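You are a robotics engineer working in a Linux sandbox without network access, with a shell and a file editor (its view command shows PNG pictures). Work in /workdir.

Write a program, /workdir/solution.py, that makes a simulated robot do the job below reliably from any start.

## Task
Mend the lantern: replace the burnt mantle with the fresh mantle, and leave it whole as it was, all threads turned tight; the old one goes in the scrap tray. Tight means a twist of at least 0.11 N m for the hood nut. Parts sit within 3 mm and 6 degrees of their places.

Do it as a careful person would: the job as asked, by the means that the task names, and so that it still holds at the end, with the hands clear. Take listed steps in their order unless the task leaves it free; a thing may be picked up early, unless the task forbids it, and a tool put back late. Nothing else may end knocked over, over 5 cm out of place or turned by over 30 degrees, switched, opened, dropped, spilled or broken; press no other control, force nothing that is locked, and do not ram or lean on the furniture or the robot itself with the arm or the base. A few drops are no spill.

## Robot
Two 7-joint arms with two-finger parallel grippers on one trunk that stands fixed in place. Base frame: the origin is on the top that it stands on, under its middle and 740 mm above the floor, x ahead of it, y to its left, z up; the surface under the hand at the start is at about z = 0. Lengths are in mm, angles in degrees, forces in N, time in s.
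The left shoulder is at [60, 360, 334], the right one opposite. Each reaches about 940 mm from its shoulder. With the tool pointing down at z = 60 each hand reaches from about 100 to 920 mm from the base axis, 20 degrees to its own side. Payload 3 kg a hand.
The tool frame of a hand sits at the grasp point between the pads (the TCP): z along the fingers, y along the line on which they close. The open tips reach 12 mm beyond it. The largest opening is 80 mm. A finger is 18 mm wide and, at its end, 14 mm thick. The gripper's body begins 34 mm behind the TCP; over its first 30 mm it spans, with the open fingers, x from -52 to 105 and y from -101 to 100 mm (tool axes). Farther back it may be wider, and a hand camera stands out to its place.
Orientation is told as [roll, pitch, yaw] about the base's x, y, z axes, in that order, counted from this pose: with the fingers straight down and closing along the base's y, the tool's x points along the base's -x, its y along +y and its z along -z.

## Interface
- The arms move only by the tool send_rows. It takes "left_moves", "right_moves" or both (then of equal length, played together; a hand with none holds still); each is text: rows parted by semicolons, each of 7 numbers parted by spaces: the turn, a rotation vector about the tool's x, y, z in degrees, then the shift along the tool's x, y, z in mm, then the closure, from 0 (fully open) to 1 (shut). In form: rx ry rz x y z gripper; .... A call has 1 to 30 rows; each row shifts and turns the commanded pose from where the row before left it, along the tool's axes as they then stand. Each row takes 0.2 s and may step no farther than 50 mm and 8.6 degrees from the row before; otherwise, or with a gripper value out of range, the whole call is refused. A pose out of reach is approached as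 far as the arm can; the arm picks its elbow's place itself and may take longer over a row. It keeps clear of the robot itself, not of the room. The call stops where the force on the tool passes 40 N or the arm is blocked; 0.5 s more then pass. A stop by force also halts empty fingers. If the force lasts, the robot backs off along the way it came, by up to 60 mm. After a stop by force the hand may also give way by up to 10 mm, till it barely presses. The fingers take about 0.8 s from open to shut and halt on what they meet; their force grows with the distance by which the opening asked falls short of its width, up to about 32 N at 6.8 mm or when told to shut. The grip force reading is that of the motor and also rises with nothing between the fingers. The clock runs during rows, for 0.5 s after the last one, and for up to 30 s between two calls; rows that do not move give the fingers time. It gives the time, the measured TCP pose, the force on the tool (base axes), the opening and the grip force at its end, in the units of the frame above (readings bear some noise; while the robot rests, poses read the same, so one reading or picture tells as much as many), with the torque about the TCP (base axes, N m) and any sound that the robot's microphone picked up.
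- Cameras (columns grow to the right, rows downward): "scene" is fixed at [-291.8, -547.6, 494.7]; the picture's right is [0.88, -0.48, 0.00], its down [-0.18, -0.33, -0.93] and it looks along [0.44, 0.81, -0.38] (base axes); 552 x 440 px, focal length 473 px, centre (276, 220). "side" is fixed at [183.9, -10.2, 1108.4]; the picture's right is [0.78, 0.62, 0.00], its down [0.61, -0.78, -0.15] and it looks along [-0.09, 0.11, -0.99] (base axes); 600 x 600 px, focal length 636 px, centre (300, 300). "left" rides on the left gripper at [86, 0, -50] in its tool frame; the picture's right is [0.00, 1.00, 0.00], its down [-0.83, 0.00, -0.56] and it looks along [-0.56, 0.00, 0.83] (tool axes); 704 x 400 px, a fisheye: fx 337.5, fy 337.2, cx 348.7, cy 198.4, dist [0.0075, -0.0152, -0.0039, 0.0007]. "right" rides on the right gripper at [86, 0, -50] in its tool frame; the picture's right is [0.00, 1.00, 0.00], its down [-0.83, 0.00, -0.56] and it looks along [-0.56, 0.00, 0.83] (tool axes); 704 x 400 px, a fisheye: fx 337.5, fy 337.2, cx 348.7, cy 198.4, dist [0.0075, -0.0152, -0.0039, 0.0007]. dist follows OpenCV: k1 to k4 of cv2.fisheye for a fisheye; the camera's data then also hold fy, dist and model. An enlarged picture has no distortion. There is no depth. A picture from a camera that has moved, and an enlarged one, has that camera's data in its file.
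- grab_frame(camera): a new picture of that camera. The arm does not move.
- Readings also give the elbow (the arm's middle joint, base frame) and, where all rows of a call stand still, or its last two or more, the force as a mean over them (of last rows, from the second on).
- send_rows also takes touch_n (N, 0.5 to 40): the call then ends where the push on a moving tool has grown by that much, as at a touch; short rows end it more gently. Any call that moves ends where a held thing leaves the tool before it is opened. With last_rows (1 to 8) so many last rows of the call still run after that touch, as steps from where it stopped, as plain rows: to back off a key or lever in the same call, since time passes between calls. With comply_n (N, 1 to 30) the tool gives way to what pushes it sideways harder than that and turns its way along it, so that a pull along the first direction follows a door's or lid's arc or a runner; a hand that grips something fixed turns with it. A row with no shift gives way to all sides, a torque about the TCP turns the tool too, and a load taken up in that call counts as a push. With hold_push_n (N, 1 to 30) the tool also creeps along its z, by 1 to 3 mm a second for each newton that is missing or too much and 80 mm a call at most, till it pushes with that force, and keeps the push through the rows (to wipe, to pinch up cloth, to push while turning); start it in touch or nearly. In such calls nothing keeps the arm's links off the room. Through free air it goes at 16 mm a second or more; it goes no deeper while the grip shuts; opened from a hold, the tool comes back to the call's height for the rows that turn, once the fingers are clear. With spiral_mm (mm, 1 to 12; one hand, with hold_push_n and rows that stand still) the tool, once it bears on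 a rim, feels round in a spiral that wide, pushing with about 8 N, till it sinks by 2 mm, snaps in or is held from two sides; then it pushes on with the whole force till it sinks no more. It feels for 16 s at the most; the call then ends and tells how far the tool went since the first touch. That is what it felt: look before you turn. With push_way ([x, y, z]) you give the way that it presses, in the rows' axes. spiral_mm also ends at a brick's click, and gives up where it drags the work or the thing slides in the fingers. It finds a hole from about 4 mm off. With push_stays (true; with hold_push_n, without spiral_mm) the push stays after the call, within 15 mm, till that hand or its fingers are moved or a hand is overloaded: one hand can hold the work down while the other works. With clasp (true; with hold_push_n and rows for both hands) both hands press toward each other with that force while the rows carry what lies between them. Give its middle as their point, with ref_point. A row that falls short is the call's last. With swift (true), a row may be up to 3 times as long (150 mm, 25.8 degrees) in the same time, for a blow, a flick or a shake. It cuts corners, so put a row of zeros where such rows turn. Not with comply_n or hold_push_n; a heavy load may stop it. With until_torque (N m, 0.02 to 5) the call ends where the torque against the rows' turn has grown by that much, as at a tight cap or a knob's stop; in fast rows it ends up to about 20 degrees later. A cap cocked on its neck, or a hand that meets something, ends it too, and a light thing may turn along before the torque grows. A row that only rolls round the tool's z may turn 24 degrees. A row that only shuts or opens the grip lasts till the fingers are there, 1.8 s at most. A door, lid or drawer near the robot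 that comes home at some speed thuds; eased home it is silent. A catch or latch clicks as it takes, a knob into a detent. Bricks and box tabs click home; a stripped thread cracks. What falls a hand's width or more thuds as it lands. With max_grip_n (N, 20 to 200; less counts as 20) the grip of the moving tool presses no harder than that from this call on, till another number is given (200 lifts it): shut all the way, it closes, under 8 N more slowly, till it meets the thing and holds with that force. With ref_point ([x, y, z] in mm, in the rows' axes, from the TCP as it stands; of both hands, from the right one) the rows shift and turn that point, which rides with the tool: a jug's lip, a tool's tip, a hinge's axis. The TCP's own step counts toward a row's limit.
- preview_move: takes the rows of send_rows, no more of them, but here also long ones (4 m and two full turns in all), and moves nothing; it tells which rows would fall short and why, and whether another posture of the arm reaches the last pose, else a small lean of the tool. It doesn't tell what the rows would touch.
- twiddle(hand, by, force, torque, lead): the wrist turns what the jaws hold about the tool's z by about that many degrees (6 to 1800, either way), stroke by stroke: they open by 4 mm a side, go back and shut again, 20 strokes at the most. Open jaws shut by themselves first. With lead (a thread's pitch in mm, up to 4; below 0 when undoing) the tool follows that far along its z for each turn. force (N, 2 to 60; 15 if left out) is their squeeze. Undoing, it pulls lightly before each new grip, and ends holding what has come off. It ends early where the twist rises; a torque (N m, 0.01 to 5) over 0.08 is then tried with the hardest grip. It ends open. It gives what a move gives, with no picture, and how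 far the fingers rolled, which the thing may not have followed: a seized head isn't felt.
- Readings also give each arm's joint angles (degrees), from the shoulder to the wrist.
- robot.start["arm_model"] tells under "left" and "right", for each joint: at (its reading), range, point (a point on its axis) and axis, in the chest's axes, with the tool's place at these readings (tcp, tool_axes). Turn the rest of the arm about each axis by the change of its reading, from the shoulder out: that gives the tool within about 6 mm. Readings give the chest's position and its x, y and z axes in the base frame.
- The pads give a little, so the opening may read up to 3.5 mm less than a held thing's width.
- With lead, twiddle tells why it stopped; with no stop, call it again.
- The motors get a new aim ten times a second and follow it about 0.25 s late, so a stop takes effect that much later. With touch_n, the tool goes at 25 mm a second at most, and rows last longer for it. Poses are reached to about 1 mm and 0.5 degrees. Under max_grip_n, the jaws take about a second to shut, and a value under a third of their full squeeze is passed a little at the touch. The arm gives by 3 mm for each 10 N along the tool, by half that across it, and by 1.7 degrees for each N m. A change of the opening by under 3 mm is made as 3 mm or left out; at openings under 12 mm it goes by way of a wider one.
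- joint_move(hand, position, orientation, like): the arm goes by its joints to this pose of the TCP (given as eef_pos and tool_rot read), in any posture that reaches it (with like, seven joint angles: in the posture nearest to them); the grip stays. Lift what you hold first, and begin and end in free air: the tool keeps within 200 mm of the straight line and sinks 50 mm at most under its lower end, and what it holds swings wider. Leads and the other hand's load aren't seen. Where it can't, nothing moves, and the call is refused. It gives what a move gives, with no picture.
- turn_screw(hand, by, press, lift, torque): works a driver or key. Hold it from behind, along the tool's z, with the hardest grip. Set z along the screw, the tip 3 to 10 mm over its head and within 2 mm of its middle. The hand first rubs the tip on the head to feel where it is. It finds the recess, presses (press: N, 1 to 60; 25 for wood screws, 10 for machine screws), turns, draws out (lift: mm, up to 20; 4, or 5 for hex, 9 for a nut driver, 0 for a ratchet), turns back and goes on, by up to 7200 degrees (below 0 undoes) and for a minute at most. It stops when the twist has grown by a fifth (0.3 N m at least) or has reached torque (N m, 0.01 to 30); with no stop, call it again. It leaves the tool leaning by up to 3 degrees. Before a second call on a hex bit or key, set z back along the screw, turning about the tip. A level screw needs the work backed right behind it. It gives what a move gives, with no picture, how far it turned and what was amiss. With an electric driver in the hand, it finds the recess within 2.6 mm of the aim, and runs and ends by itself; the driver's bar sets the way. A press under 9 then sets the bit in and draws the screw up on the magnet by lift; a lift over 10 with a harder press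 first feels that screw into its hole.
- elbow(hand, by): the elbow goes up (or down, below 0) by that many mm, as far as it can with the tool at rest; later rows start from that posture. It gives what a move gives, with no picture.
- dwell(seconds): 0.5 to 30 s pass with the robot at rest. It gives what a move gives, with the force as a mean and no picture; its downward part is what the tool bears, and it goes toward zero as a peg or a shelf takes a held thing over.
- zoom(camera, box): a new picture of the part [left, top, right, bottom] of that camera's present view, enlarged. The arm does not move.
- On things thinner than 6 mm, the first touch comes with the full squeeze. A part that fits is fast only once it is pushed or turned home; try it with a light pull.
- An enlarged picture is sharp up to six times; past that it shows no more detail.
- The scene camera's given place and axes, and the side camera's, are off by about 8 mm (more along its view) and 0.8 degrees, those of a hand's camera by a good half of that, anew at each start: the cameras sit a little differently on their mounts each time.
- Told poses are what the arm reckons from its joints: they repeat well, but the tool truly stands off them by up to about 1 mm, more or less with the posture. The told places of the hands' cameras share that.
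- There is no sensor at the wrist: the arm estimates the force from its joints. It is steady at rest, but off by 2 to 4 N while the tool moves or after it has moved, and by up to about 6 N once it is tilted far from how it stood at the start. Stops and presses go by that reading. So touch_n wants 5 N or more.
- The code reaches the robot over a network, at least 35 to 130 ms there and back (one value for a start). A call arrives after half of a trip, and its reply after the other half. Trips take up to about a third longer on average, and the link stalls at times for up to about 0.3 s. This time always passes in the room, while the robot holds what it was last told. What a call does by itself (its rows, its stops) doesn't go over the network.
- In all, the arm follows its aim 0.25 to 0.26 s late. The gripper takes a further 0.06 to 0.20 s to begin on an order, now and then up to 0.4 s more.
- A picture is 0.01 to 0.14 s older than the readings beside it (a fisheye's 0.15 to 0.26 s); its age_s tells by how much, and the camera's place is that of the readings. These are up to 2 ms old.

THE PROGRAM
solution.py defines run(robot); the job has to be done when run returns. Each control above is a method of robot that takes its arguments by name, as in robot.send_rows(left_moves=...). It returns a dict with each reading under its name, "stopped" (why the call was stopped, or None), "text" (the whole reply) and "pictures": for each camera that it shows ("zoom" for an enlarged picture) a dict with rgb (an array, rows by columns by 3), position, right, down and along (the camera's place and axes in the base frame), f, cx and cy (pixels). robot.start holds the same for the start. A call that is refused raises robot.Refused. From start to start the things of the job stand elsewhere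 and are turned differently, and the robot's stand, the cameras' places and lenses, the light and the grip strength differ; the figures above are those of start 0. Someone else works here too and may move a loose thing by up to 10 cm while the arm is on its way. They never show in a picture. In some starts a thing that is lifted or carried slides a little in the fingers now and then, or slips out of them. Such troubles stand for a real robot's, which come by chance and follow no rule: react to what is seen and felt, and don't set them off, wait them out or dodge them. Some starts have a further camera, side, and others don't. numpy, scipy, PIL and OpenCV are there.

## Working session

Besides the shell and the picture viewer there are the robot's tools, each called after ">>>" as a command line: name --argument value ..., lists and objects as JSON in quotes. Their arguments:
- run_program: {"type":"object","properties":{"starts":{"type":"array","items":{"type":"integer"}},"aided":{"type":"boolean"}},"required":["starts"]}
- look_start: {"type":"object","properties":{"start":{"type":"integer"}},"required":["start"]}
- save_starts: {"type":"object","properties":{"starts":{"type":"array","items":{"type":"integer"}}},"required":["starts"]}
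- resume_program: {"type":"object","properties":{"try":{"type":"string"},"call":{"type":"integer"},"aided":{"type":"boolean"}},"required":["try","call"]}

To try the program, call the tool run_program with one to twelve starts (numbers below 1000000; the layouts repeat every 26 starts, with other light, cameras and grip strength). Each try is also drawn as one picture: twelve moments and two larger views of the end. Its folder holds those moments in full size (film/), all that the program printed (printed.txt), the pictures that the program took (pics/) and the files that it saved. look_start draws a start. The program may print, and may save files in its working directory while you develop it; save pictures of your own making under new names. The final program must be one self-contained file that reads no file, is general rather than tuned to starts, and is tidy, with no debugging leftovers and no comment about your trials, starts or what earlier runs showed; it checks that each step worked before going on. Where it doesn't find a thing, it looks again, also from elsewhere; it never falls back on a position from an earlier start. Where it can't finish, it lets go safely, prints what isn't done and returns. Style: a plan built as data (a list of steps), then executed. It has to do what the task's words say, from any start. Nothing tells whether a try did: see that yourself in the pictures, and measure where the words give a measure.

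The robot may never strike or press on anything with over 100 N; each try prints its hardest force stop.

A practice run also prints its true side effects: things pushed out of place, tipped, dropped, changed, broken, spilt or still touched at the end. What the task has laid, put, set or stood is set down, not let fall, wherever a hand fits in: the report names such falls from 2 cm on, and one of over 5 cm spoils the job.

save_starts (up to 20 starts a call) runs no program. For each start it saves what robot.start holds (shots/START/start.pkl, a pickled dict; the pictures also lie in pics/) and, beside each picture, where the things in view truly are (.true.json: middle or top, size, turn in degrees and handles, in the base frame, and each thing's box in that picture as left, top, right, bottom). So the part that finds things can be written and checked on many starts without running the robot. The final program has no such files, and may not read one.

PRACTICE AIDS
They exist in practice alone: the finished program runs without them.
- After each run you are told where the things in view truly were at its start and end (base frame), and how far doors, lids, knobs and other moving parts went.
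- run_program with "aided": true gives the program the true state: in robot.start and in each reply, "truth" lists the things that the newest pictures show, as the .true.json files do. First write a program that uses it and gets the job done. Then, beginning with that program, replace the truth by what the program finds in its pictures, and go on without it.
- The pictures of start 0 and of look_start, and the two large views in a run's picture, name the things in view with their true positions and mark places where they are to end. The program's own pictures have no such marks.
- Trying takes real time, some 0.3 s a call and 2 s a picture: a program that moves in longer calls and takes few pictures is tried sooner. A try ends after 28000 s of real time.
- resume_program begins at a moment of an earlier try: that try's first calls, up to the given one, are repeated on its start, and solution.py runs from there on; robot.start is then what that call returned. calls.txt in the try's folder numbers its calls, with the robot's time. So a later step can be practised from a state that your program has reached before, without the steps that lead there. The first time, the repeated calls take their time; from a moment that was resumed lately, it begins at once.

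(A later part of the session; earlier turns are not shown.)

```bash
cd /workdir && cat src/c_see.py src/d_things.py
```

```text
# ---------------------------------------------------------------------------- shapes and pictures

class Lathe:
    """A solid of revolution about z, given by closed (radius, height) sections.

    `circles` are its sharp edges; `bulges` are circles that only show where the sight grazes them."""

    def __init__(self, sections, circles, bulges=(), clear=False):
        self.sections = [np.array(section, float) for section in sections]
        self.circles, self.bulges = np.array(circles, float), np.reshape(bulges, (-1, 2))
        self.radius, self.height = np.concatenate(self.sections + [self.circles]).max(0)
        self.solid = np.zeros((int(self.height * 4) + 3, int(self.radius * 4) + 3), np.uint8)
        for section in () if clear else self.sections:
            cv2.fillPoly(self.solid, [np.round(section * 4 + [0, 1]).astype(np.int32)], 1)
        self.solid = cv2.erode(self.solid, np.ones((3, 3)))

    def topped(self, other, height):
        lift = [0, height]
        return Lathe(self.sections + [section + lift for section in other.sections if other.solid.any()],
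                     np.r_[self.circles, other.circles + lift], np.r_[self.bulges, other.bulges + lift])

    def hides(self, points, ways):
        """Which rays from these points run into the solid."""
        rays = points[:, None] + unit(ways)[:, None] * np.arange(1, 1.2 * self.height + self.radius, 1.5)[:, None]
        return ndimage.map_coordinates(self.solid, [rays[..., 2] * 4 + 1, norm(rays[..., :2]) * 4], order=0).any(1)

    def outline(self, eye):
        """Points and directions of the edges that are seen from `eye`."""
        points, directions = [], []
        for index, (radius, height) in enumerate(np.r_[self.circles, self.bulges]):
            angles = np.linspace(0, 360, int(16 + 1.5 * radius), endpoint=False)
            ring = radius * compass(angles) + height * UP
            shown = slice(None) if index < len(self.circles) else ~self.hides(ring, ring - eye)
            points.append(ring[shown])
            directions.append(compass(angles + 90)[shown])
        for section in self.sections:
            for a, b in zip(section, np.roll(section, -1, 0)):
                (outward, upward), count = unit(b - a), int(norm(b - a) / 3)
                across = upward * np.hypot(*eye[:2])
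                grazing = upward * a[0] + outward * (eye[2] - a[1])
                if count and min(a[0], b[0]) > 0 and abs(grazing) < abs(across):
                    for side in (-1, 1):
                        radial = compass(heading_of(eye) + side * np.degrees(np.arccos(grazing / across)))
                        along = a + np.outer((np.arange(count) + 0.5) / count, b - a)
                        points.append(along @ [radial, UP])
                        directions.append(np.tile(outward * radial + upward * UP, (count, 1)))
        points, directions = np.concatenate(points), np.concatenate(directions)
        seen = ~self.hides(points, eye - points)
        return points[seen], directions[seen]


class Panel:
    """A thing that is known by one rectangle on it, given by two opposite corners."""

    def __init__(self, first, last):
        self.corners = np.array([first, (first[0], last[1], first[2]), last, (last[0], first[1], last[2])], float)
        self.radius, self.height = norm(self.corners[:, :2]).max(), last[2]

    def outline(self, eye):
        sides = np.roll(self.corners, -1, 0) - self.corners
        points = self.corners[:, None] + np.linspace(0.05, 0.95, 20)[:, None] * sides[:, None]
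        return points.reshape(-1, 3), np.repeat(unit(sides), 20, 0)


def told_pose(picture):
    axes = np.array([picture["right"], picture["down"], picture["along"]], float).T
    return Pose(np.array(picture["position"], float), Rotation.from_matrix(axes).as_matrix())


class View:
    """A picture, with the pose of its camera."""

    def __init__(self, picture, camera):
        self.picture, self.camera = picture, camera
        self.rgb = np.asarray(picture["rgb"], np.float32)
        self.size = np.array(self.rgb.shape[1::-1])
        self.edge_maps = {}

    def project(self, points):
        picture, local = self.picture, self.camera.local(points)
        off_axis = np.maximum(norm(local[..., :2]), 1e-9)
        if picture.get("model") == "fisheye":
            angle = np.arctan2(off_axis, local[..., 2])
            reach = angle * np.polyval([*picture["dist"][::-1], 1], np.minimum(angle, 1.4) ** 2)
        else:
            reach = off_axis / np.maximum(local[..., 2], 1)
        focal = np.array([picture["f"], picture.get("fy", picture["f"])])
        return local[..., :2] * (reach / off_axis)[..., None] * focal + [picture["cx"], picture["cy"]]

    def pixels_per_mm(self, point):
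        return norm(np.diff(self.project(point + np.outer([0, 1], self.camera.frame[:, 0])), axis=0))[0]

    def shows(self, pixels):
        return ((pixels > 1) & (pixels < self.size - 2)).all(-1)

    def edges(self, blur):
        """Edge strength, evened out for contrast, along twice the gradient's angle."""
        blur = round(max(blur, 1.0), 1)
        if blur not in self.edge_maps:
            smooth = cv2.GaussianBlur(self.rgb, (0, 0), blur)
            dx, dy = (cv2.Sobel(smooth, cv2.CV_32F, *order) * (blur / 8) for order in ((1, 0), (0, 1)))
            xx, yy, xy = (dx * dx).sum(2), (dy * dy).sum(2), (dx * dy).sum(2)
            energy = xx + yy
            level = 0.5 * energy + 1.5 * cv2.GaussianBlur(energy, (0, 0), 2 * blur) + 2 * np.median(energy) + 0.5
            self.edge_maps[blur] = np.dstack([(xx - yy) / level, 2 * xy / level])
        return self.edge_maps[blur]

    def agreement(self, outline, poses, blur):
        """How well the picture's edges bear out an outline at each pose, from about 0 to 1."""
        points, directions = outline
        pixels = self.project(poses.carry(points))
        along = unit(self.project(poses.carry(points + 0.1 * directions)) - pixels)
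        edges = sample(self.edges(blur * self.pixels_per_mm(poses.place.mean(0))), pixels)
        fit = edges[..., 0] * (along[..., 1] ** 2 - along[..., 0] ** 2) - edges[..., 1] * 2 * along.prod(-1)
        shown = self.shows(pixels)
        return (fit * shown).sum(1) / np.maximum(shown.sum(1), 0.7 * len(points))

    @cached_property
    def table(self):
        """Which pixels show the bare table: big smooth regions above the fingers, as grey as its middle."""
        light = np.log(cv2.GaussianBlur(self.rgb, (0, 0), 1.5) + 8)
        tint = light - light.mean(2, keepdims=True)
        slope = np.hypot(*(cv2.Sobel(light, cv2.CV_32F, *order) / 8 for order in ((1, 0), (0, 1)))).max(2)
        plain = (slope < 0.016) & (norm(tint) < 0.2)
        plain[int(0.68 * len(plain)):] = False
        plain, grey = ndimage.binary_opening(plain, np.ones((5, 5))), light.mean(2)
        middle = self.project(MIDDLE + grid(range(-200, 101, 10), range(-200, 201, 10), [0]))
        grey -= np.median(sample(grey, middle)[sample(plain.astype(np.float32), middle) > 0.9])
        labels, count = ndimage.label(plain)
        shades, areas = ndimage.median(grey, labels, range(count + 1)), np.bincount(labels.ravel())
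        return ndimage.binary_dilation(plain & ((np.abs(np.add(shades, 0.2)) < 0.4) & (areas > 500))[labels], iterations=3)

    def shows_bare(self, points):
        pixels = self.project(points)
        return self.shows(pixels) & (sample(self.table.astype(np.float32), pixels) > 0.5)

    @cached_property
    def colours(self):
        """Redness, blueness and brightness of each pixel against the table's grey, as logarithms."""
        light = np.log(cv2.GaussianBlur(self.rgb, (0, 0), 1.0) + 8)
        red, green, blue = np.moveaxis(light - np.median(light[self.table], 0), 2, 0)
        return np.dstack([red - green, blue - green, (red + green + blue) / 3])

    def coloured(self, spans):
        """Which pixels have a colour within these spans."""
        low, high = np.array(spans).T
        return ((self.colours > low) & (self.colours < high)).all(2).astype(np.float32)


def sample(image, pixels):
    """The image's values at an array of pixels of any shape."""
    flat = pixels.reshape(-1, 2).astype(np.float32)
    rows = np.resize(flat, (len(flat) // 1000 + 1, 1000, 2))
    values = cv2.remap(image, rows, None, cv2.INTER_LINEAR).reshape(-1, *image.shape[2:])
    return values[:len(flat)].reshape(pixels.shape[:-1] + image.shape[2:])


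def slide(view, shape, pose, reach, step):
    """The best of the level shifts of a pose, with its score."""
    span = np.arange(-(reach // step), reach // step + 1) * step
    shifts = grid(span, span, [0])
    scores = view.agreement(shape.outline(pose.local(view.camera.place)), pose.shifted(shifts), 0.6 * step)
    return pose.shifted(shifts[np.argmax(scores)]), scores.max()


def refine(view, shape, pose, freedom, axes=np.eye(3), blurs=(1.0, 0.5, 0.25)):
    """The pose nearby that fits best, with its score.

    `freedom` tells how far it may well be off: along the three `axes`, then about them."""
    random, start = np.random.default_rng(0), pose
    middle = Pose(start.place + start.axis * shape.height / 2, axes)

    def nudged(steps):
        return middle @ Pose(steps[..., :3], turn(steps[..., 3:])) @ middle.undone() @ start

    mean, spread = np.zeros(6), 0.5 * np.eye(6)
    for blur in blurs:
        outline = shape.outline(pose.local(view.camera.place))
        for _ in range(7):
            trials = random.multivariate_normal(mean, spread, 100)
            scores = view.agreement(outline, nudged(trials * freedom), blur) - 0.003 * (trials ** 2).sum(1)
            best = trials[np.argsort(-scores)[:14]]
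            spread = 0.35 * spread + 0.65 * (best - mean).T @ (best - mean) / len(best)
            mean = best.mean(0)
        pose, spread = nudged(mean * freedom), 2.5 * spread
    return pose, view.agreement(outline, nudged(mean[None] * freedom), blurs[-1])[0]




# ---------------------------------------------------------------------------- the things

@dataclass(frozen=True)
class Grip:
    """A way to hold a part: how far above its foot, its width there, and the hand's leans against its axis."""
    height: float
    width: float
    tilts: tuple = (0,)
    cost: float = 0.0
    headings: tuple = tuple(range(0, 360, 10))
    roll: float = 0.0
    at: tuple = (0, 4)        # the tool's x and z at which the part is held


@dataclass(eq=False)
class Thing:
    name: str
    shape: object
    colour: tuple = None      # spans of its redness, blueness and brightness against the table
    clarity: float = 0.45     # the score that its outline usually gets in a picture
    seat: float = 0.0         # height of a part's foot on the lantern
    thread: float = 0.0       # how far above its seat a part begins to screw on
    grips: tuple = ()         # those that keep the hand clear of the lantern's rod
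    table_grips: tuple = ()   # further ones, for moving it about on the table
    leans: tuple = (0,)       # the leans of its axis at which it can rest
    tipping: tuple = ()       # if it has a wrong way up: the grip that turns it over, and the lean to let go at

    @property
    def two_ended(self):
        return max(self.leans) == 90

    @property
    def rims(self):
        """Points round its foot and round its top."""
        rim = self.shape.radius * compass(np.arange(0, 360, 30))
        return np.r_[rim, rim + self.shape.height * UP]

    @property
    def reversed(self):
        return Pose(self.shape.height * UP, turn([180, 0, 0]))

    def leaning(self, lean):
        """Its pose when it touches the table at the origin with its axis leaning by so much."""
        sine, cosine = np.sin(np.radians(lean)), np.cos(np.radians(lean))
        lowest = (np.concatenate(self.shape.sections) @ [-sine, cosine]).min()
        return Pose(np.array([sine * self.shape.height / 2, 0, -lowest]), turn([0, -lean, 0]))

    def rest_like(self, pose):
        """The lean at which it can rest that is nearest to that of the pose."""
        lean = min(lean_of(pose), 180 - lean_of(pose)) if self.two_ended else lean_of(pose)
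        return min(self.leans, key=lambda rest: abs(rest - lean))

    @property
    def attitudes(self):
        """The ways it may rest on a level surface."""
        if self is LEAFLET:
            return turned_round(AS_IT_IS, 5)
        if self in (TRAY, BLOCK):
            return turned_round(AS_IT_IS, 6, 180)
        return in_a_row([AS_IT_IS] + [attitude for lean in self.leans[1:] for attitude in turned_round(
            self.leaning(lean), 15 if lean < 180 else 360, 180 if self.two_ended else 360)])


def lean_of(pose):
    return np.degrees(np.arccos(np.clip(pose.axis[..., 2], -1, 1)))


ANY_TILT = (*range(-35, 64, 7), 75, 90, 105, 120)
BELLY = [(11.4, 8), (12.5, 13), (12.9, 19), (12.5, 25), (11.4, 30)]
MANTLE_SHAPE = Lathe([[(4.75, 0), (8.4, 0), (8.4, 5.5), *BELLY, (8.4, 32.5), (8.4, 38), (4.75, 38)]],
                     [(4.75, 0), (7.95, 0), (7.95, 38), (4.75, 38)], BELLY)
MANTLE_GRIPS = (Grip(21, 24, ANY_TILT), Grip(27, 24, ANY_TILT, 0.4), Grip(33, 24, ANY_TILT, 0.9, tuple(range(0, 360, 5))),
                Grip(33, 24, (-35, -31, -28), 1.1, tuple(range(0, 360, 5)), at=(-5, 4)),
                Grip(33, 24, (52, 56, 60), 1.1, tuple(range(0, 360, 5)), at=(5, 4)),
                Grip(19, 38, (90,), 0.6, roll=90), *(Grip(19, 38, (90,), 1.2, roll=90, at=(x, 14)) for x in (-9, 9)))
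NUT = Thing("hood nut",
            Lathe([[(3.2, 0), (8, 0), (8, 4), (12.4, 4), (12.4, 13.2), (11.7, 14), (3.2, 14)]],
                  [(3.35, 0), (8, 0), (12.5, 4.3), (12.5, 13.2), (11.7, 14), (3.35, 14)]),
            ((0.0, 0.7), (-2.0, -0.35), (-1.3, 0.8)), 0.6, seat=209, thread=6,
            grips=(Grip(12.5, 24.5), Grip(10, 24.5, (55, 70), 2)),
            table_grips=(Grip(12.5, 24.5, (-20, 15, 30), 0.2), Grip(9, 24.5, (45, 55, 70, 90, 105), 0.2),
                         Grip(2.5, 24.5, (165, 180, 195), 0.2)),
            leans=(0, 180, 90), tipping=(Grip(4, 24.5, (-140, -135), headings=(0, 180)), 97))
HOOD = Thing("hood",
             Lathe([[(3.5, 0), (32, 0), (32, 2.5), (17, 10), (17, 21.3), (16.3, 22), (3.5, 22)]],
                   [(3.5, 0), (32, 0), (32, 2.5), (17, 10), (16.3, 22), (3.5, 22)]),
             ((-1.0, -0.1), (-0.5, 0.1), (-1.6, 0.2)), 0.48, seat=187, grips=(Grip(18.5, 33.5),),
             table_grips=(Grip(19.5, 33.5, (-20, 15, 30), 0.2), Grip(1, 63.5, (150, 165, 180, 200), 0.2)),
             leans=(0, 180, 129), tipping=(Grip(1, 63.5, (-135, -130, -120, -100), headings=(0, 180)), 66))
GUARD = Thing("guard",
              Lathe([[(26.5, foot), (30, foot), (30, foot + 8.3), (29.3, foot + 9), (26.5, foot + 9)] for foot in (0, 49)],
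                    [(26.5, 0), (30, 0), (29.3, 9), (26.5, 9), (30, 49), (30, 57), (29.3, 58), (26.5, 58)]),
              ((-0.15, 0.3), (-0.4, 0.2), (-1.6, 1.0)), 0.55, seat=129, grips=(Grip(51, 59.5, (40,)),),
              table_grips=(Grip(51, 59.5, ANY_TILT, 0.2),), leans=(0, 90))
GLOBE = Thing("globe",
              Lathe([[(20.5, 0), (24, 0), (24, 55), (20.5, 55)]],
                    [(20.5, 0), (24, 0), (20.5, 55), (23.3, 55), (24, 54.3)], clear=True),
              ((-0.07, 0.07), (-0.08, 0.1), (-0.35, 0.35)), 0.42, seat=129, grips=(Grip(46, 47.5, (42,)),),
              table_grips=(Grip(46, 47.5, ANY_TILT, 0.2),), leans=(0, 90))
BURNT = Thing("burnt mantle", MANTLE_SHAPE, ((-0.4, 0.5), (-0.6, 0.3), (-3, -0.45)), seat=140,
              grips=(Grip(22, 24, (40,)),), table_grips=MANTLE_GRIPS, leans=(0, 90))
FRESH = Thing("fresh mantle", MANTLE_SHAPE, ((0.0, 0.25), (-0.4, -0.04), (-0.35, 1.2)), 0.54, seat=140,
              grips=(Grip(21, 24, (40, 48, 66)),), table_grips=MANTLE_GRIPS, leans=(0, 90))
LANTERN = Thing("lantern",
                Lathe([[(0, 8), (55, 8), (55, 65), (45, 85), (15, 100), (12, 124), (34.5, 124), (34.5, 134), (30.5, 134),
                        (30.5, 129), (19.7, 129), (19.7, 136), (8, 136), (8, 140), (4, 140), (4, 184), (3, 184), (3, 224),
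                        (2, 225), (0, 225)]],
                      [(34.5, 134), (30.5, 134), (19.7, 136), (8, 140), (4, 184), (2, 225)]),
                clarity=0.36, grips=(Grip(221.5, 24.5),), table_grips=(Grip(221.5, 24.5, (-20, 20, 40), 0.5),))
TRAY = Thing("scrap tray", Panel((-55, -45, 30), (55, 45, 30)), ((0.4, 1.6), (-0.5, 0.3), (-1.6, 0.3)), 0.53)
BLOCK = Thing("mantle block", Panel((-30, -30, 12), (30, 30, 12)), ((0.1, 0.45), (-0.7, -0.15), (-0.7, 0.7)), 0.5)
LEAFLET = Thing("leaflet", Panel((0, -210, 0), (150, 210, 265)), ((-0.06, 0.12), (-0.25, 0.03), (0.15, 1.0)), 0.7)
PARTS = [BURNT, GLOBE, GUARD, HOOD, NUT]
SMALL_THINGS = [FRESH, *PARTS]
TRAY_FLOOR = 4.0
ABOVE_ROD = 240.0             # a part's foot passes over the lantern at this height
```

```bash
cd /workdir && cat src/e_world.py src/f_route.py
```

```text
# ---------------------------------------------------------------------------- what is where

CELL = 5
MAP_AXES = np.arange(-250, 751, CELL), np.arange(-750, 751, CELL)
MAP_CELLS = np.stack(np.meshgrid(*MAP_AXES, [0.0], indexing="ij"), -1)[:, :, 0]
TWIGS = 160.0                 # twigs stand out from the hedge by up to this much
ROOMY = 60.0                  # gaps are not measured beyond this
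LANTERN_ROOM = 95.0           # its feet need this much room round its middle


def on_map(layer, points):
    cells = np.round((points[..., :2] - MAP_CELLS[0, 0, :2]) / CELL).astype(int)
    return layer[tuple(np.moveaxis(np.clip(cells, 0, np.array(layer.shape) - 1), -1, 0))]


def distances(cells):
    """How far each cell of the map is from the nearest of these."""
    return ndimage.distance_transform_edt(~cells) * CELL


def gap_from(aside, above):
    return np.hypot(np.maximum(aside, 0), np.maximum(above, 0)) + np.minimum(np.maximum(aside, above), 0)


@dataclass
class Solid:
    """A post that stands on `pose`, drawn out by `half` along x and y and grown all round by `skin`."""
    pose: Pose
    radius: float = 0.0
    height: float = 0.0
    half: tuple = (0, 0)
    skin: float = 0.0

    def gaps(self, points):
        local = self.pose.local(points)
        aside = norm(np.maximum(np.abs(local[..., :2]) - self.half, 0)) - self.radius
        return gap_from(aside, np.abs(local[..., 2] - self.height / 2) - self.height / 2) - self.skin


class Uncharted:
    """Large patches not seen to be bare table; something as tall as the leaflet may stand there."""

    def __init__(self, patches):
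        self.aside = distances(patches)

    def gaps(self, points):
        return gap_from(on_map(self.aside, points), points[..., 2] - 275)


def least_gap(solids, points, sizes=0.0):
    """For each set of points, or balls of these sizes, the least room to the table and the solids."""
    middle = points.mean(1)
    extent = (norm(points - middle[:, None]) + sizes).max(1)
    least = np.minimum(ROOMY, (points[..., 2] - sizes).min(1))
    for solid in solids:
        near = solid.gaps(middle) - extent < least
        if near.any():
            least[near] = np.minimum(least[near], (solid.gaps(points[near]) - sizes).min(1))
    return least


def solids_of(thing, pose):
    if thing is LANTERN:
        return [Solid(pose, radius, height) for radius, height in ((99, 10), (56, 75), (50, 124), (35, 134), (4, 225))]
    if thing is TRAY:
        walls = [((x * 52, 0, 0), (0, 42)) for x in (-1, 1)] + [((0, y * 42, 0), (52, 0)) for y in (-1, 1)]
        return [Solid(pose @ upright(place), 3, 30, half) for place, half in walls]
    if thing is BLOCK:
        return [Solid(pose, 1, 12, (29, 29)), Solid(pose, 5, 27)]
    if thing is LEAFLET:
        return [Solid(pose @ Pose(np.array([74.0, 0, -42]), turn([0, 29.5, 0])), 0, 305, (85, 210), skin=6)]
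    if thing is HOOD:
        return [Solid(pose, 32, 6), Solid(pose, 17, 22)]
    return [Solid(pose, thing.shape.radius, thing.shape.height)]


class World:
    """What has been seen: the poses of loose things, the parts on the lantern, and the bare table."""

    def __init__(self, arms):
        self.random = np.random.default_rng(0)
        self.poses = {}
        self.stack = {part: part.seat for part in PARTS}
        self.lost = set()         # things that are not, or may not be, where `poses` has them
        self.refuted = []         # (thing, place) where a close look showed no such thing
        self.bare = np.zeros(MAP_CELLS.shape[:2], bool)
        self.uncharted = Uncharted(~self.bare)
        self.hedge = []
        self.pole = [Solid(AS_IT_IS, 54, 100), Solid(upright((-18, 0, 0)), 5, 128, (90, 27)),
                     Solid(Pose(100 * UP, turn([0, -7.5, 0])), 24, 850)]
        self.bases = [Solid(upright(arm.base + [-67, 0, 0]), 25, 20, (63, 68)) for arm in arms]
        self.bases += [Solid(upright(arm.base + [-back, 0, 0]), radius, height, (back, 0)) for arm in arms
                       for back, radius, height in ((42, 73, 45), (42, 68, 90), (25, 63, 140), (0, 58, 334))]
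        self.columns = [Solid(upright(arm.base + 62 * UP), 0, 272, skin=70) for arm in arms]    # as the robot guards them

    @contextmanager
    def supposing(self, poses=(), stack=None):
        """For a while, some things are taken to be elsewhere, or other parts to be on the lantern."""
        real = self.poses, self.stack
        self.poses = self.poses | dict(poses)
        self.stack = {part: height for part, height in self.stack.items() if part not in poses} if stack is None else stack
        try:
            yield
        finally:
            self.poses, self.stack = real

    def pose_of(self, thing):
        return self.poses[LANTERN].shifted(self.stack[thing] * UP) if thing in self.stack else self.poses[thing]

    def seat(self, part):
        return self.poses[LANTERN].shifted((part.seat + part.thread) * UP)

    def shape_of(self, thing):
        shape = thing.shape
        for part, height in self.stack.items() if thing is LANTERN else ():
            shape = shape.topped(part.shape, height)
        return shape

    def solids(self, without=()):
        known = list(self.poses) + list(self.stack if LANTERN in self.poses else ())
        return self.pole + self.bases + self.hedge + [solid for thing in known if thing not in without
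                                                      for solid in solids_of(thing, self.pose_of(thing))]

    def footprint_gaps(self, points, without=()):
        return np.min([solid.gaps(points + 5 * UP) for solid in self.solids(without)], 0)

    def in_sight(self, places, eye, thing):
        """At which of the places a thing would not be hidden from `eye` by the others."""
        feet = places + 20 * UP
        rays = feet[:, None] + (eye - feet)[:, None] * np.linspace(0, 0.6, 10)[:, None]
        solids = self.solids([thing, BLOCK, *(self.stack if thing is LANTERN else ())])
        return least_gap(solids + [self.uncharted] * (thing in SMALL_THINGS), rays) > 0

    def inside(self, thing, points):
        """Which points lie over the tray or the block."""
        if thing not in self.poses:
            return np.zeros(points.shape[:-1], bool)
        return (np.abs(self.poses[thing].local(points)) < thing.shape.corners[2])[..., :2].all(-1)

    def supported(self, places):
        """These places, at the height of what would carry a part there."""
        heights = TRAY_FLOOR * self.inside(TRAY, places) + BLOCK.shape.height * self.inside(BLOCK, places)
        return places * [1, 1, 0] + np.multiply.outer(heights, UP)

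    def chart(self, bare):
        self.bare = bare
        unexplained = ~bare & (self.footprint_gaps(MAP_CELLS) > 25)
        cores = distances(~unexplained) > 80
        self.uncharted = Uncharted(unexplained & (distances(cores) < 110))

    def place_hedge(self, views):
        """Finds the table's edge beyond which the pictures show dark foliage rather than lawn."""
        cells = grid(range(-1100, 1101, 10), range(-1100, 1101, 10), [0]).reshape(221, 221, 3)
        bare, foliage = np.zeros((2, 221, 221))
        for view in views:
            pixels = view.project(cells)
            redness, blueness, brightness = np.moveaxis(sample(cv2.blur(view.colours, (5, 5)), pixels), 2, 0)
            green = view.shows(pixels) & (blueness < -0.25) & (redness < 0.05)
            foliage += green * np.clip(-4 * (brightness + 0.65), -1, 1)
            bare += view.shows_bare(cells) - 1.0 * green
        labels, _ = ndimage.label(ndimage.binary_opening(bare > 0, iterations=2))
        table = cells[labels == np.argmax(np.bincount(labels.ravel(), bare.ravel() > 0))]
        headings = cv2.minAreaRect(table[:, :2].astype(np.float32))[2] + np.arange(0, 360, 90)
        edges = [(heading, (table @ compass(heading)).max()) for heading in headings]
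        support, heading, edge = max((foliage[cells @ compass(heading) > edge].sum(), heading, edge) for heading, edge in edges)
        middle = (edge - TWIGS + 1000) * compass(heading)
        self.hedge = [Solid(upright(middle, heading), 0, 3000, (1000, 3000))] if support > 300 else []

    def lantern_room(self, places):
        return np.minimum(self.footprint_gaps(places, [LANTERN, *self.stack]), self.uncharted.gaps(places))

    def lantern_can_go(self, start, end, wanted=LANTERN_ROOM + 8):
        """Whether its feet keep clear of all things on the way, or move straight away from those that are close."""
        track = np.linspace(start, end, 12)
        room = self.lantern_room(track)
        return (room > np.minimum(wanted, room[0] - 1 + 0.85 * norm(track - start))).all()

    def free_spots(self, part):
        """Places on the table with room for a part, and the room to spare at each."""
        spots = MAP_CELLS[::6, ::6].reshape(-1, 3)
        spare = self.footprint_gaps(spots) - part.shape.radius
        seen = np.minimum(self.uncharted.gaps(spots) - 50, on_map(distances(~self.bare), spots))
        free = (spare > 18) & (seen > part.shape.radius + 20)
        return spots[free], spare[free]


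# ---------------------------------------------------------------------------- choosing the moves

STROKE = 120                  # the nut is turned in strokes of this angle
LIFTS = (30, 70, 150, 245)    # heights at which a part may be carried over the table
LOOK_BACK = 65.0              # the hand stands back by this much to look before it acts
# How the open fingers stand round a part: spare opening, side, cost. From one side, a finger draws it in as it shuts.
CENTRED = ((16, 0, 0), (7, 0, 0.25))
ONE_SIDED = ((99, -1, 0.8), (99, 1, 0.8))
# Room wanted for: the hand's body, the jaws, the joints (degrees), the arm to itself, its links, the load.
ROOM_AT_WORK = np.array([6, 1.3, 5, 10, 12, 12])
ROOM_IN_TRAVEL = np.array([25, 25, 3, 15, 30, 0])
SELF_GUARD = (25, 35)         # the robot keeps the hand's body and the jaws this much farther from its own arms


def on_lantern(pose):
    return pose.place[..., 2] > 100


def rolled(tool, angle):
    return Pose(tool.place, tool.frame @ turn(angle * UP))


@dataclass
class Route:
    """A way to carry a part, or many of them in arrays. `hold` is the tool's pose in the part's axes."""
    posture: np.ndarray
    source: Pose
    hold: Pose
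    width: np.ndarray
    opening: np.ndarray
    goal: Pose
    lift: np.ndarray
    cost: np.ndarray

    def __getitem__(self, index):
        return Route(*(field[index] for field in vars(self).values()))

    def over(self, pose):
        rise = np.where(on_lantern(pose), ABOVE_ROD - pose.place[..., 2], self.lift)
        return (pose @ self.hold).shifted(np.multiply.outer(rise, UP))

    def transit(self):
        """The tool's halts from the lift to where it looks at the goal. It leaves and nears the lantern on the level."""
        first, last = self.over(self.source), self.over(self.goal)
        away = first.shifted(LOOK_BACK * unit((last.place - first.place) * [1, 1, 0]))
        short = last.shifted(-LOOK_BACK * compass(facing(last.frame)))
        return [first] + [away] * bool(on_lantern(self.source).any()) + [short if on_lantern(self.goal).any() else last]

    def stops(self):
        return self.transit() + [self.over(self.goal), self.goal @ self.hold]

    def back_from(self, pose):
        return pose @ self.hold @ upright(-LOOK_BACK * UP)

    def passing(self, rooms):
        """Those that leave room enough, the tighter ones at a higher cost."""
        strain = ROOM_AT_WORK[:rooms.shape[1]] / np.maximum(rooms, 0.1)
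        return replace(self, cost=self.cost + (strain ** 2).sum(1))[strain.max(1) < 1]

    def cheapest_first(self):
        return self[np.argsort(self.cost)]


class Planner:
    """Tries moves of one arm against the world, with the other arm as it stands in `other_posture`."""

    def __init__(self, world, arm, other, other_posture, part=None):
        self.arm, self.part, self.random = arm, part, world.random
        balls = zip(other.balls(other_posture[None])[0], other.ball_size)
        hand = other.tool(other_posture[None])[0] @ upright((28, 0, -140))
        other_arm = [Solid(hand, 0, 152, (82, 101))] + [Solid(upright(at), skin=size + 5) for at, size in balls]
        self.solids = world.solids([LANTERN, *world.stack] if part is LANTERN else [part]) + other_arm + [world.uncharted]
        self.guarded = [self.solids + [replace(solid, skin=solid.skin + margin) for solid in world.columns + other_arm]
                        for margin in SELF_GUARD]

    def pick(self, routes, count):
        """So many of the routes, by lot, the cheap ones being the likelier."""
        return routes[np.argsort(routes.cost - 0.25 * self.random.gumbel(size=len(routes.cost)))[:count]]

    def hand_rooms(self, tools, openings):
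        keys = np.c_[tools.place, 20 * tools.frame.reshape(-1, 9), openings].round()
        _, first, back = np.unique(keys, axis=0, return_index=True, return_inverse=True)
        rooms = [np.c_[least_gap(self.guarded[0], tools[some].carry(HAND_POINTS)),
                       least_gap(self.guarded[1], tools[some].carry(jaw_points(openings[some])))]
                 for some in np.array_split(first, len(first) // 500 + 1)]
        return np.concatenate(rooms)[back.ravel()]

    def rooms(self, postures, openings, loads=None):
        """The room that each posture leaves, as in ROOM_AT_WORK. `loads` are the carried part's poses."""
        arm, outer = self.arm, self.arm.ball_link > 2
        return np.c_[self.hand_rooms(arm.tool(postures), openings), arm.slack(postures), arm.own_gap(postures),
                     least_gap(self.solids, arm.balls(postures)[:, outer], arm.ball_size[outer]),
                     np.full(len(postures), ROOMY) if loads is None else least_gap(self.solids, loads.carry(self.part.rims))]

    def sift(self, routes, legs, loaded=()):
        """The routes that get through these tool poses in turn; the part counts on the `loaded` legs."""
        postures, least = routes.posture.copy(), np.full((len(routes.cost), 6), ROOMY)
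        for leg, (start, end) in enumerate(zip([self.arm.tool(postures)] + legs, legs)):
            for tools in steps_between(start, end, 25 if leg in loaded else 40, 20):
                live = np.flatnonzero((least > ROOM_AT_WORK).all(1))
                postures[live], there = self.arm.follow(postures[live], tools[live], 4)
                loads = tools[live] @ routes.hold[live].undone() if leg in loaded else None
                least[live] = np.minimum(least[live], self.rooms(postures[live], routes.opening[live], loads) * there[:, None])
        return routes.passing(least)

    def postured(self, routes):
        """Routes with the postures in which the arm gets to where they begin."""
        routes = self.pick(routes.passing(self.hand_rooms(routes.source @ routes.hold, routes.opening)), 100)
        postures, index = self.arm.reach(routes.source @ routes.hold, self.random)
        failures = (np.abs(postures[:, None] - np.reshape(self.arm.shunned, (-1, 7))).max(2) < 15).sum(1)
        costs = routes.cost[index] + norm(postures[:, [2, 4]] / 270) ** 2 + failures
        routes = replace(routes[index], posture=postures, cost=costs)[failures < 3]
        return self.pick(routes.passing(self.rooms(routes.posture, routes.opening)), 120)

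    def stands(self, tools, costs=0.0):
        """Ways to stand at any of these tool poses with the hand open."""
        nothing = np.zeros(len(tools.place))
        holds = in_a_row([AS_IT_IS] * len(nothing))
        return self.postured(Route(nothing, tools, holds, nothing, nothing + 80, tools, nothing, nothing + costs)).cheapest_first()

    def grasps(self, sources, grips, styles=CENTRED):
        """Ways to take the part at any of these poses, as routes that lead nowhere yet."""
        which, heading, tilt, height, width, roll, x, z, cost, spare, side, dearer = np.array([
            (which, heading, tilt, grip.height, grip.width, grip.roll, *grip.at, grip.cost, *style) for grip in grips
            for which, heading, tilt, style in product(range(len(sources.place)), grip.headings, grip.tilts, styles)]).T
        openings, frames = np.minimum(width + spare, 80), tool_frame(heading, tilt) @ turn(np.outer(roll, UP))
        aside = (side * (openings - width - 12) / 2)[:, None] * frames[..., 1]
        sources = sources[which.astype(int)] @ Pose(aside, np.eye(3))
        holds = Pose(np.outer(height, UP) - apply(frames, np.c_[x, 0 * x, z]), frames)
        too_low = 2.5 - (sources @ holds).carry(FINGER_POINTS)[..., 2].min(1)
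        holds = holds.shifted(-np.clip(too_low, 0, 3)[:, None] * holds.axis)
        tools, routes = sources @ holds, Route(cost, sources, holds, width, openings, sources, 0 * cost, cost + dearer)
        routes = self.postured(routes[(np.abs(tools.frame[:, 2, 1]) < 0.1) & (tools.axis[:, 2] < -0.3)])
        return self.sift(routes, [routes.back_from(routes.source)])

    def twists(self, grasps):
        """The grasps that leave room for a stroke either way."""
        legs = [rolled(grasps.source @ grasps.hold, share * STROKE) for share in (-0.5, 0.5)]
        return self.sift(grasps, legs).cheapest_first()

    def carries(self, grasps, goals, goal_costs):
        """Routes from these grasps to any of the goals."""
        grasp, lift = grid(range(len(grasps.cost)), LIFTS).T
        routes = replace(grasps[grasp.astype(int)], lift=lift)
        routes.cost += np.abs(lift - 70) / 400
        routes = self.pick(self.sift(routes, [routes.over(routes.source)]), 120)
        route, goal = grid(range(len(routes.cost)), range(len(goal_costs))).astype(int).T
        routes = replace(routes[route], goal=goals[goal])
        start, end = routes.source @ routes.hold, routes.goal @ routes.hold
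        swing = angle_between(start, end)
        routes.cost += goal_costs[goal] + 0.6 * (swing / 120) ** 2 + norm(end.place - start.place) / 600
        routes = self.pick(routes[(end.axis[:, 2] < -0.3) & (swing < 175)], 12000)
        routes = self.pick(routes.passing(self.hand_rooms(routes.goal @ routes.hold, routes.opening)), 2500)
        start, end = routes.transit()[-2:]
        rooms = np.min([self.hand_rooms(start.towards(end, share), routes.opening) for share in (0.15, 0.4, 0.7)], 0)
        routes = self.pick(routes[(rooms > ROOM_AT_WORK[:2]).all(1)], 700)
        postures, there = self.arm.trace(routes.posture, [routes.goal @ routes.hold], 150)
        return self.sound(self.pick(routes.passing(self.rooms(postures, routes.opening) * there[:, None]), 200))

    def sound(self, routes):
        """The routes that can be run from end to end."""
        legs = routes.stops()
        return self.sift(routes, legs + [routes.back_from(routes.goal)], range(1, len(legs) - 1)).cheapest_first()

    def turned_about(self, routes):
        """The same routes the other way, from the postures in which they end."""
        postures, _ = self.arm.trace(routes.posture, routes.stops(), 40)
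        return self.sound(replace(routes, posture=postures, source=routes.goal, goal=routes.source))

    def waypoints(self, start, end):
        """The two postures, and others that may be of use on the way from one to the other."""
        trail = np.array(self.arm.trail + [start])
        halfway = self.arm.tool(trail[:-1]).towards(self.arm.tool(trail[1:]), 0.5)
        stops = [start, end, self.arm.rest, *trail[:-1], *self.arm.follow((trail[:-1] + trail[1:]) / 2, halfway)[0]]
        for one, other in ((start, end), (end, start)):
            stops += [np.r_[one[:joints], other[joints:]] for joints in (1, 3)]
            stops += [np.r_[one[0], rest] + angle * OUTWARD for angle in (-15, 15, 35) for rest in (one[1:], self.arm.tall[1:])]
            tool = self.arm.tool(one[None])
            for up, back in ((70, 0), (200, 0), (0, 90), (130, 130)):
                stops.append(self.arm.follow(one[None], tool.shifted(up * UP - back * tool.axis), 10)[0][0])
            stops += list(one + self.random.normal(0, 20, (10, 7)))
        stops = np.array(stops)
        return np.r_[stops[:2], stops[2:][(self.rooms(stops[2:], np.full(len(stops) - 2, 70)) > ROOM_AT_WORK).all(1)]]

    def way(self, start, end):
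        """Postures that lead from one to another in straight joint moves; none if there is no way."""
        stops = self.waypoints(start, end)
        cramped = np.maximum(0.4 * ROOM_IN_TRAVEL - self.rooms(stops[:2], np.full(2, 70)), 0)
        counts = (np.abs(stops[:, None] - stops).max(2) / 5).astype(int) + 3
        costs, checked = 3 + 0.1 * counts, np.zeros(counts.shape, bool)
        while True:
            total, before = dijkstra(costs, indices=1, return_predecessors=True)
            chain = [0]
            while chain[-1] != 1:
                chain.append(before[chain[-1]])
            if total[0] > 2000 or checked[chain[:-1], chain[1:]].all():
                return list(stops[chain[1:]]) if total[0] <= 2000 else []
            i, j = next(leg for leg in zip(chain, chain[1:]) if not checked[leg])
            postures = np.linspace(stops[i], stops[j], counts[i, j] + 2)[1:-1]
            near_ends = np.clip(2 - np.abs(postures[:, None] - stops[:2])[..., :6].max(2) / 8, 0, 1)
            rooms = self.rooms(postures, np.full(len(postures), 70)) + (near_ends[..., None] * cramped).max(1)
            costs[[i, j], [j, i]] += np.maximum((ROOM_IN_TRAVEL / np.maximum(rooms, 0.1)) ** 4 - 0.3, 0).sum()
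            checked[[i, j], [j, i]] = True
```

```bash
cd /workdir && cat src/g_hand.py
```

```text
# ---------------------------------------------------------------------------- driving a hand

class Hand:
    """One arm with its gripper and camera. `readings` is shared by both hands."""

    def __init__(self, robot, readings, name):
        self.robot, self.readings, self.name = robot, readings, name
        self.arm = Arm(robot.start, name)
        self.lens = robot.start["pictures"][name]
        self.told_camera = self.tool.undone() @ told_pose(self.lens)
        self.camera_error, self.calibrated = AS_IT_IS, False
        self.closure, self.holding = 0.0, False

    def read(self, what):
        return np.array(self.readings[f"{self.name}_{what}"], float)

    @property
    def tool(self):
        return Pose(self.read("eef_pos"), Rotation.from_euler("xyz", self.read("tool_rot"), degrees=True).as_matrix()
                    @ FINGERS_DOWN)

    @property
    def posture(self):
        return self.read("joint angles")

    def call(self, control, **arguments):
        try:
            reply = getattr(self.robot, control)(**arguments)
        except self.robot.Refused as refusal:
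            raise Setback(f"{control} was refused: {refusal}") from None
        self.readings.update(reply)
        if np.abs(self.posture - self.arm.trail[-1])[:6].max() > 5:
            self.arm.trail = self.arm.trail[-11:] + [self.posture]
        return reply

    def rows(self, targets, stride, swing):
        rows, at = [], self.tool
        for target in targets:
            for step in steps_between(at, target, stride, swing):
                change, at = at.undone() @ step, step
                rows.append([*turn_vector(change.frame), *change.place, self.closure])
        return rows

    def moves(self, rows):
        return {f"{self.name}_moves": ";".join(" ".join(f"{value:.3f}" for value in row) for row in rows)}

    def send(self, rows, **options):
        """Runs the rows; tells whether they ended at a touch that was asked for."""
        for first in range(0, len(rows), 30):
            reply = self.call("send_rows", **self.moves(rows[first:first + 30]), **options)
            why = reply["stopped"] or ("out of reach" if "out of reach" in reply["text"] else "")
            self.holding &= "left the tool" not in why and bool(self.read("grip_width") > 5)
            if "as was asked" in why or ("spiral_mm" in options and self.holding):
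                return True
            if why:
                raise Setback(f"the {self.name} arm stopped: {why}")
        return False

    def move(self, *targets, stride=30, **options):
        """Goes in straight lines through the tool poses, halting at each. If it is stopped, it goes back to the last halt."""
        for target in targets:
            start, holding = self.tool, self.holding
            try:
                if self.send(self.rows([target], stride, 7), **options):
                    return True
            except Setback:
                if self.holding == holding:
                    self.send(self.rows([start], 10, 4))
                raise
        return False

    def grope(self, shift):
        """Goes slowly through room that has not been seen; tells whether nothing was in the way."""
        with suppress(Setback):
            return not self.send(self.rows([self.tool.shifted(shift)], 2.5, 7), touch_n=7)

    def roll(self, angle, **options):
        count = int(np.ceil(abs(angle) / 24))
        self.send([[0, 0, angle / count, 0, 0, 0, self.closure]] * count, **options)

    def sink(self, height, feel_round=False):
        """Lowers the tool till its load bears; tells whether that was at this height."""
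        stalls = 0
        while stalls < 2 + feel_round:
            before = self.tool
            if stalls < 2:
                self.move(before.shifted((height - 4 - before.place[2]) * UP), stride=2.5, touch_n=6)
            else:
                self.send([[0] * 6 + [1]] * 2, hold_push_n=5, spiral_mm=3, push_way=(-UP @ before.frame).tolist())
            if self.tool.place[2] < height + 2.5:
                return True
            stalls = stalls + 1 if before.place[2] - self.tool.place[2] < 2 else 1
        return False

    def can_move(self, *targets):
        reply = self.call("preview_move", **self.moves(self.rows(targets, 400, 90)))
        return "every row is in reach" in reply["text"]

    def open(self, width):
        self.closure, self.holding = 1 - min(width, 80) / 80, False
        self.send([[0] * 6 + [self.closure]])

    def shut(self, force=20):
        self.closure, self.holding = 1, True
        self.send([[0] * 6 + [1]], max_grip_n=force)

    def swing(self, posture):
        """Goes to a posture by the joints, in pieces short enough to keep to the straight way."""
        count = int(np.abs(posture - self.posture)[:6].max() / 55) + 1
        for piece in np.linspace(self.posture, posture, count + 1)[1:]:
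            tool = self.arm.tool(piece[None])[0]
            angles = Rotation.from_matrix(tool.frame @ FINGERS_DOWN).as_euler("xyz", degrees=True)
            reply = self.call("joint_move", hand=self.name, position=tool.place.tolist(), orientation=angles.tolist(),
                              like=piece.tolist())
            asked, reached = self.arm.balls(np.array([piece, self.posture]))[:, self.arm.ball_link > 2]
            if reply["stopped"] or norm(reached - asked).max() > 40:
                raise Setback(f"the {self.name} arm did not get to its posture: {reply['stopped']}")

    def view(self, picture):
        return View(picture, told_pose(picture) @ self.camera_error)

    def look(self):
        return self.view(self.call("grab_frame", camera=self.name)["pictures"][self.name])

    def zoom(self, points, margin):
        """An enlarged picture that takes in the points and so many mm around them."""
        whole = View(self.lens, self.tool @ self.told_camera @ self.camera_error)
        pixels = whole.project(points)
        middle = np.clip((pixels.min(0) + pixels.max(0)) / 2, 20, whole.size - 20)
        half = max(np.ptp(pixels, axis=0).max() / 2 + margin * whole.pixels_per_mm(points.mean(0)), 30)
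        box = np.clip([middle - half, middle + half], 0, whole.size).astype(int).ravel()
        return self.view(self.call("zoom", camera=self.name, box=box.tolist())["pictures"]["zoom"])


class Crew:
    """The two hands: one works while the other rests out of the way."""

    def __init__(self, robot):
        readings = dict(robot.start)
        self.hands = [Hand(robot, readings, name) for name in ("left", "right")]
        self.world = World([hand.arm for hand in self.hands])
        self.engaged = None       # the hand and the route that were last taken up

    def other(self, hand):
        return self.hands[hand is self.hands[0]]

    def planner(self, hand, part=None):
        return Planner(self.world, hand.arm, self.other(hand).arm, self.other(hand).arm.rest, part)

    def offers(self, routes_by, part=None, hands=None):
        """The best routes that `routes_by(planner)` gives for the hands, as (hand, route)."""
        hands = hands or [hand for hand in self.hands if hand.calibrated or part is None]
        offers = [(hand, route) for hand in hands for route in routes_by(self.planner(hand, part))[:6]]

        def cost(offer):
            hand, route = offer
            change = np.abs(route.posture - hand.posture).max()
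            return route.cost + change / 400 + 0.5 * (np.abs(hand.posture - hand.arm.rest).max() < 30)

        return sorted(offers, key=cost)

    def travel(self, hand, posture):
        other = self.other(hand)
        planner = Planner(self.world, hand.arm, other.arm, other.posture)
        stops = planner.way(hand.posture, posture)
        for stop in stops:
            hand.swing(stop)
        return bool(stops)

    def retire(self, hand):
        if np.abs(hand.posture - hand.arm.rest).max() > 6 and not self.travel(hand, hand.arm.rest):
            raise Setback(f"the {hand.name} arm finds no way to its rest")

    def choose_rests(self):
        """Lets each arm rest facing away from the middle, if the hedge leaves room for that."""
        for hand in self.hands * 2:
            rests = hand.arm.tall + np.outer([180, 165, 150, 0, -15], OUTWARD)
            rooms = self.planner(hand).rooms(rests, np.full(len(rests), 80))
            hand.arm.rest = rests[np.argmax(rooms[:, [0, 4]].min(1))]

    def withdraw(self):
        for hand in sorted(self.hands, key=lambda hand: hand.tool.place[2]):
            self.retire(hand)

    def approach(self, offers, moves=lambda route: []):
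        """Brings the empty hand of the first offer that works to the first of `moves(route)`, ready for the others."""
        for hand, route in offers:
            self.retire(self.other(hand))
            start, *others = moves(route) or [route.source]
            posture, _ = hand.arm.trace(route.posture[None], [in_a_row([start])], 20)
            self.engaged = hand, route
            if self.travel(hand, posture[0]):
                if others:
                    hand.open(route.opening)
                if not others or hand.can_move(*others):
                    return hand, route
                self.shun()
        raise NoWay("neither arm finds a clear way")

    def shun(self):
        """Makes routes like the last one less welcome."""
        if self.engaged:
            hand, route = self.engaged
            hand.arm.shunned.append(route.posture)
        self.engaged = None

    def stand_at(self, tools, hands=None):
        """Brings a hand to one of these tool poses."""
        offers = self.offers(lambda planner: planner.stands(tools), hands=hands)
        return self.approach(offers)[0]
```

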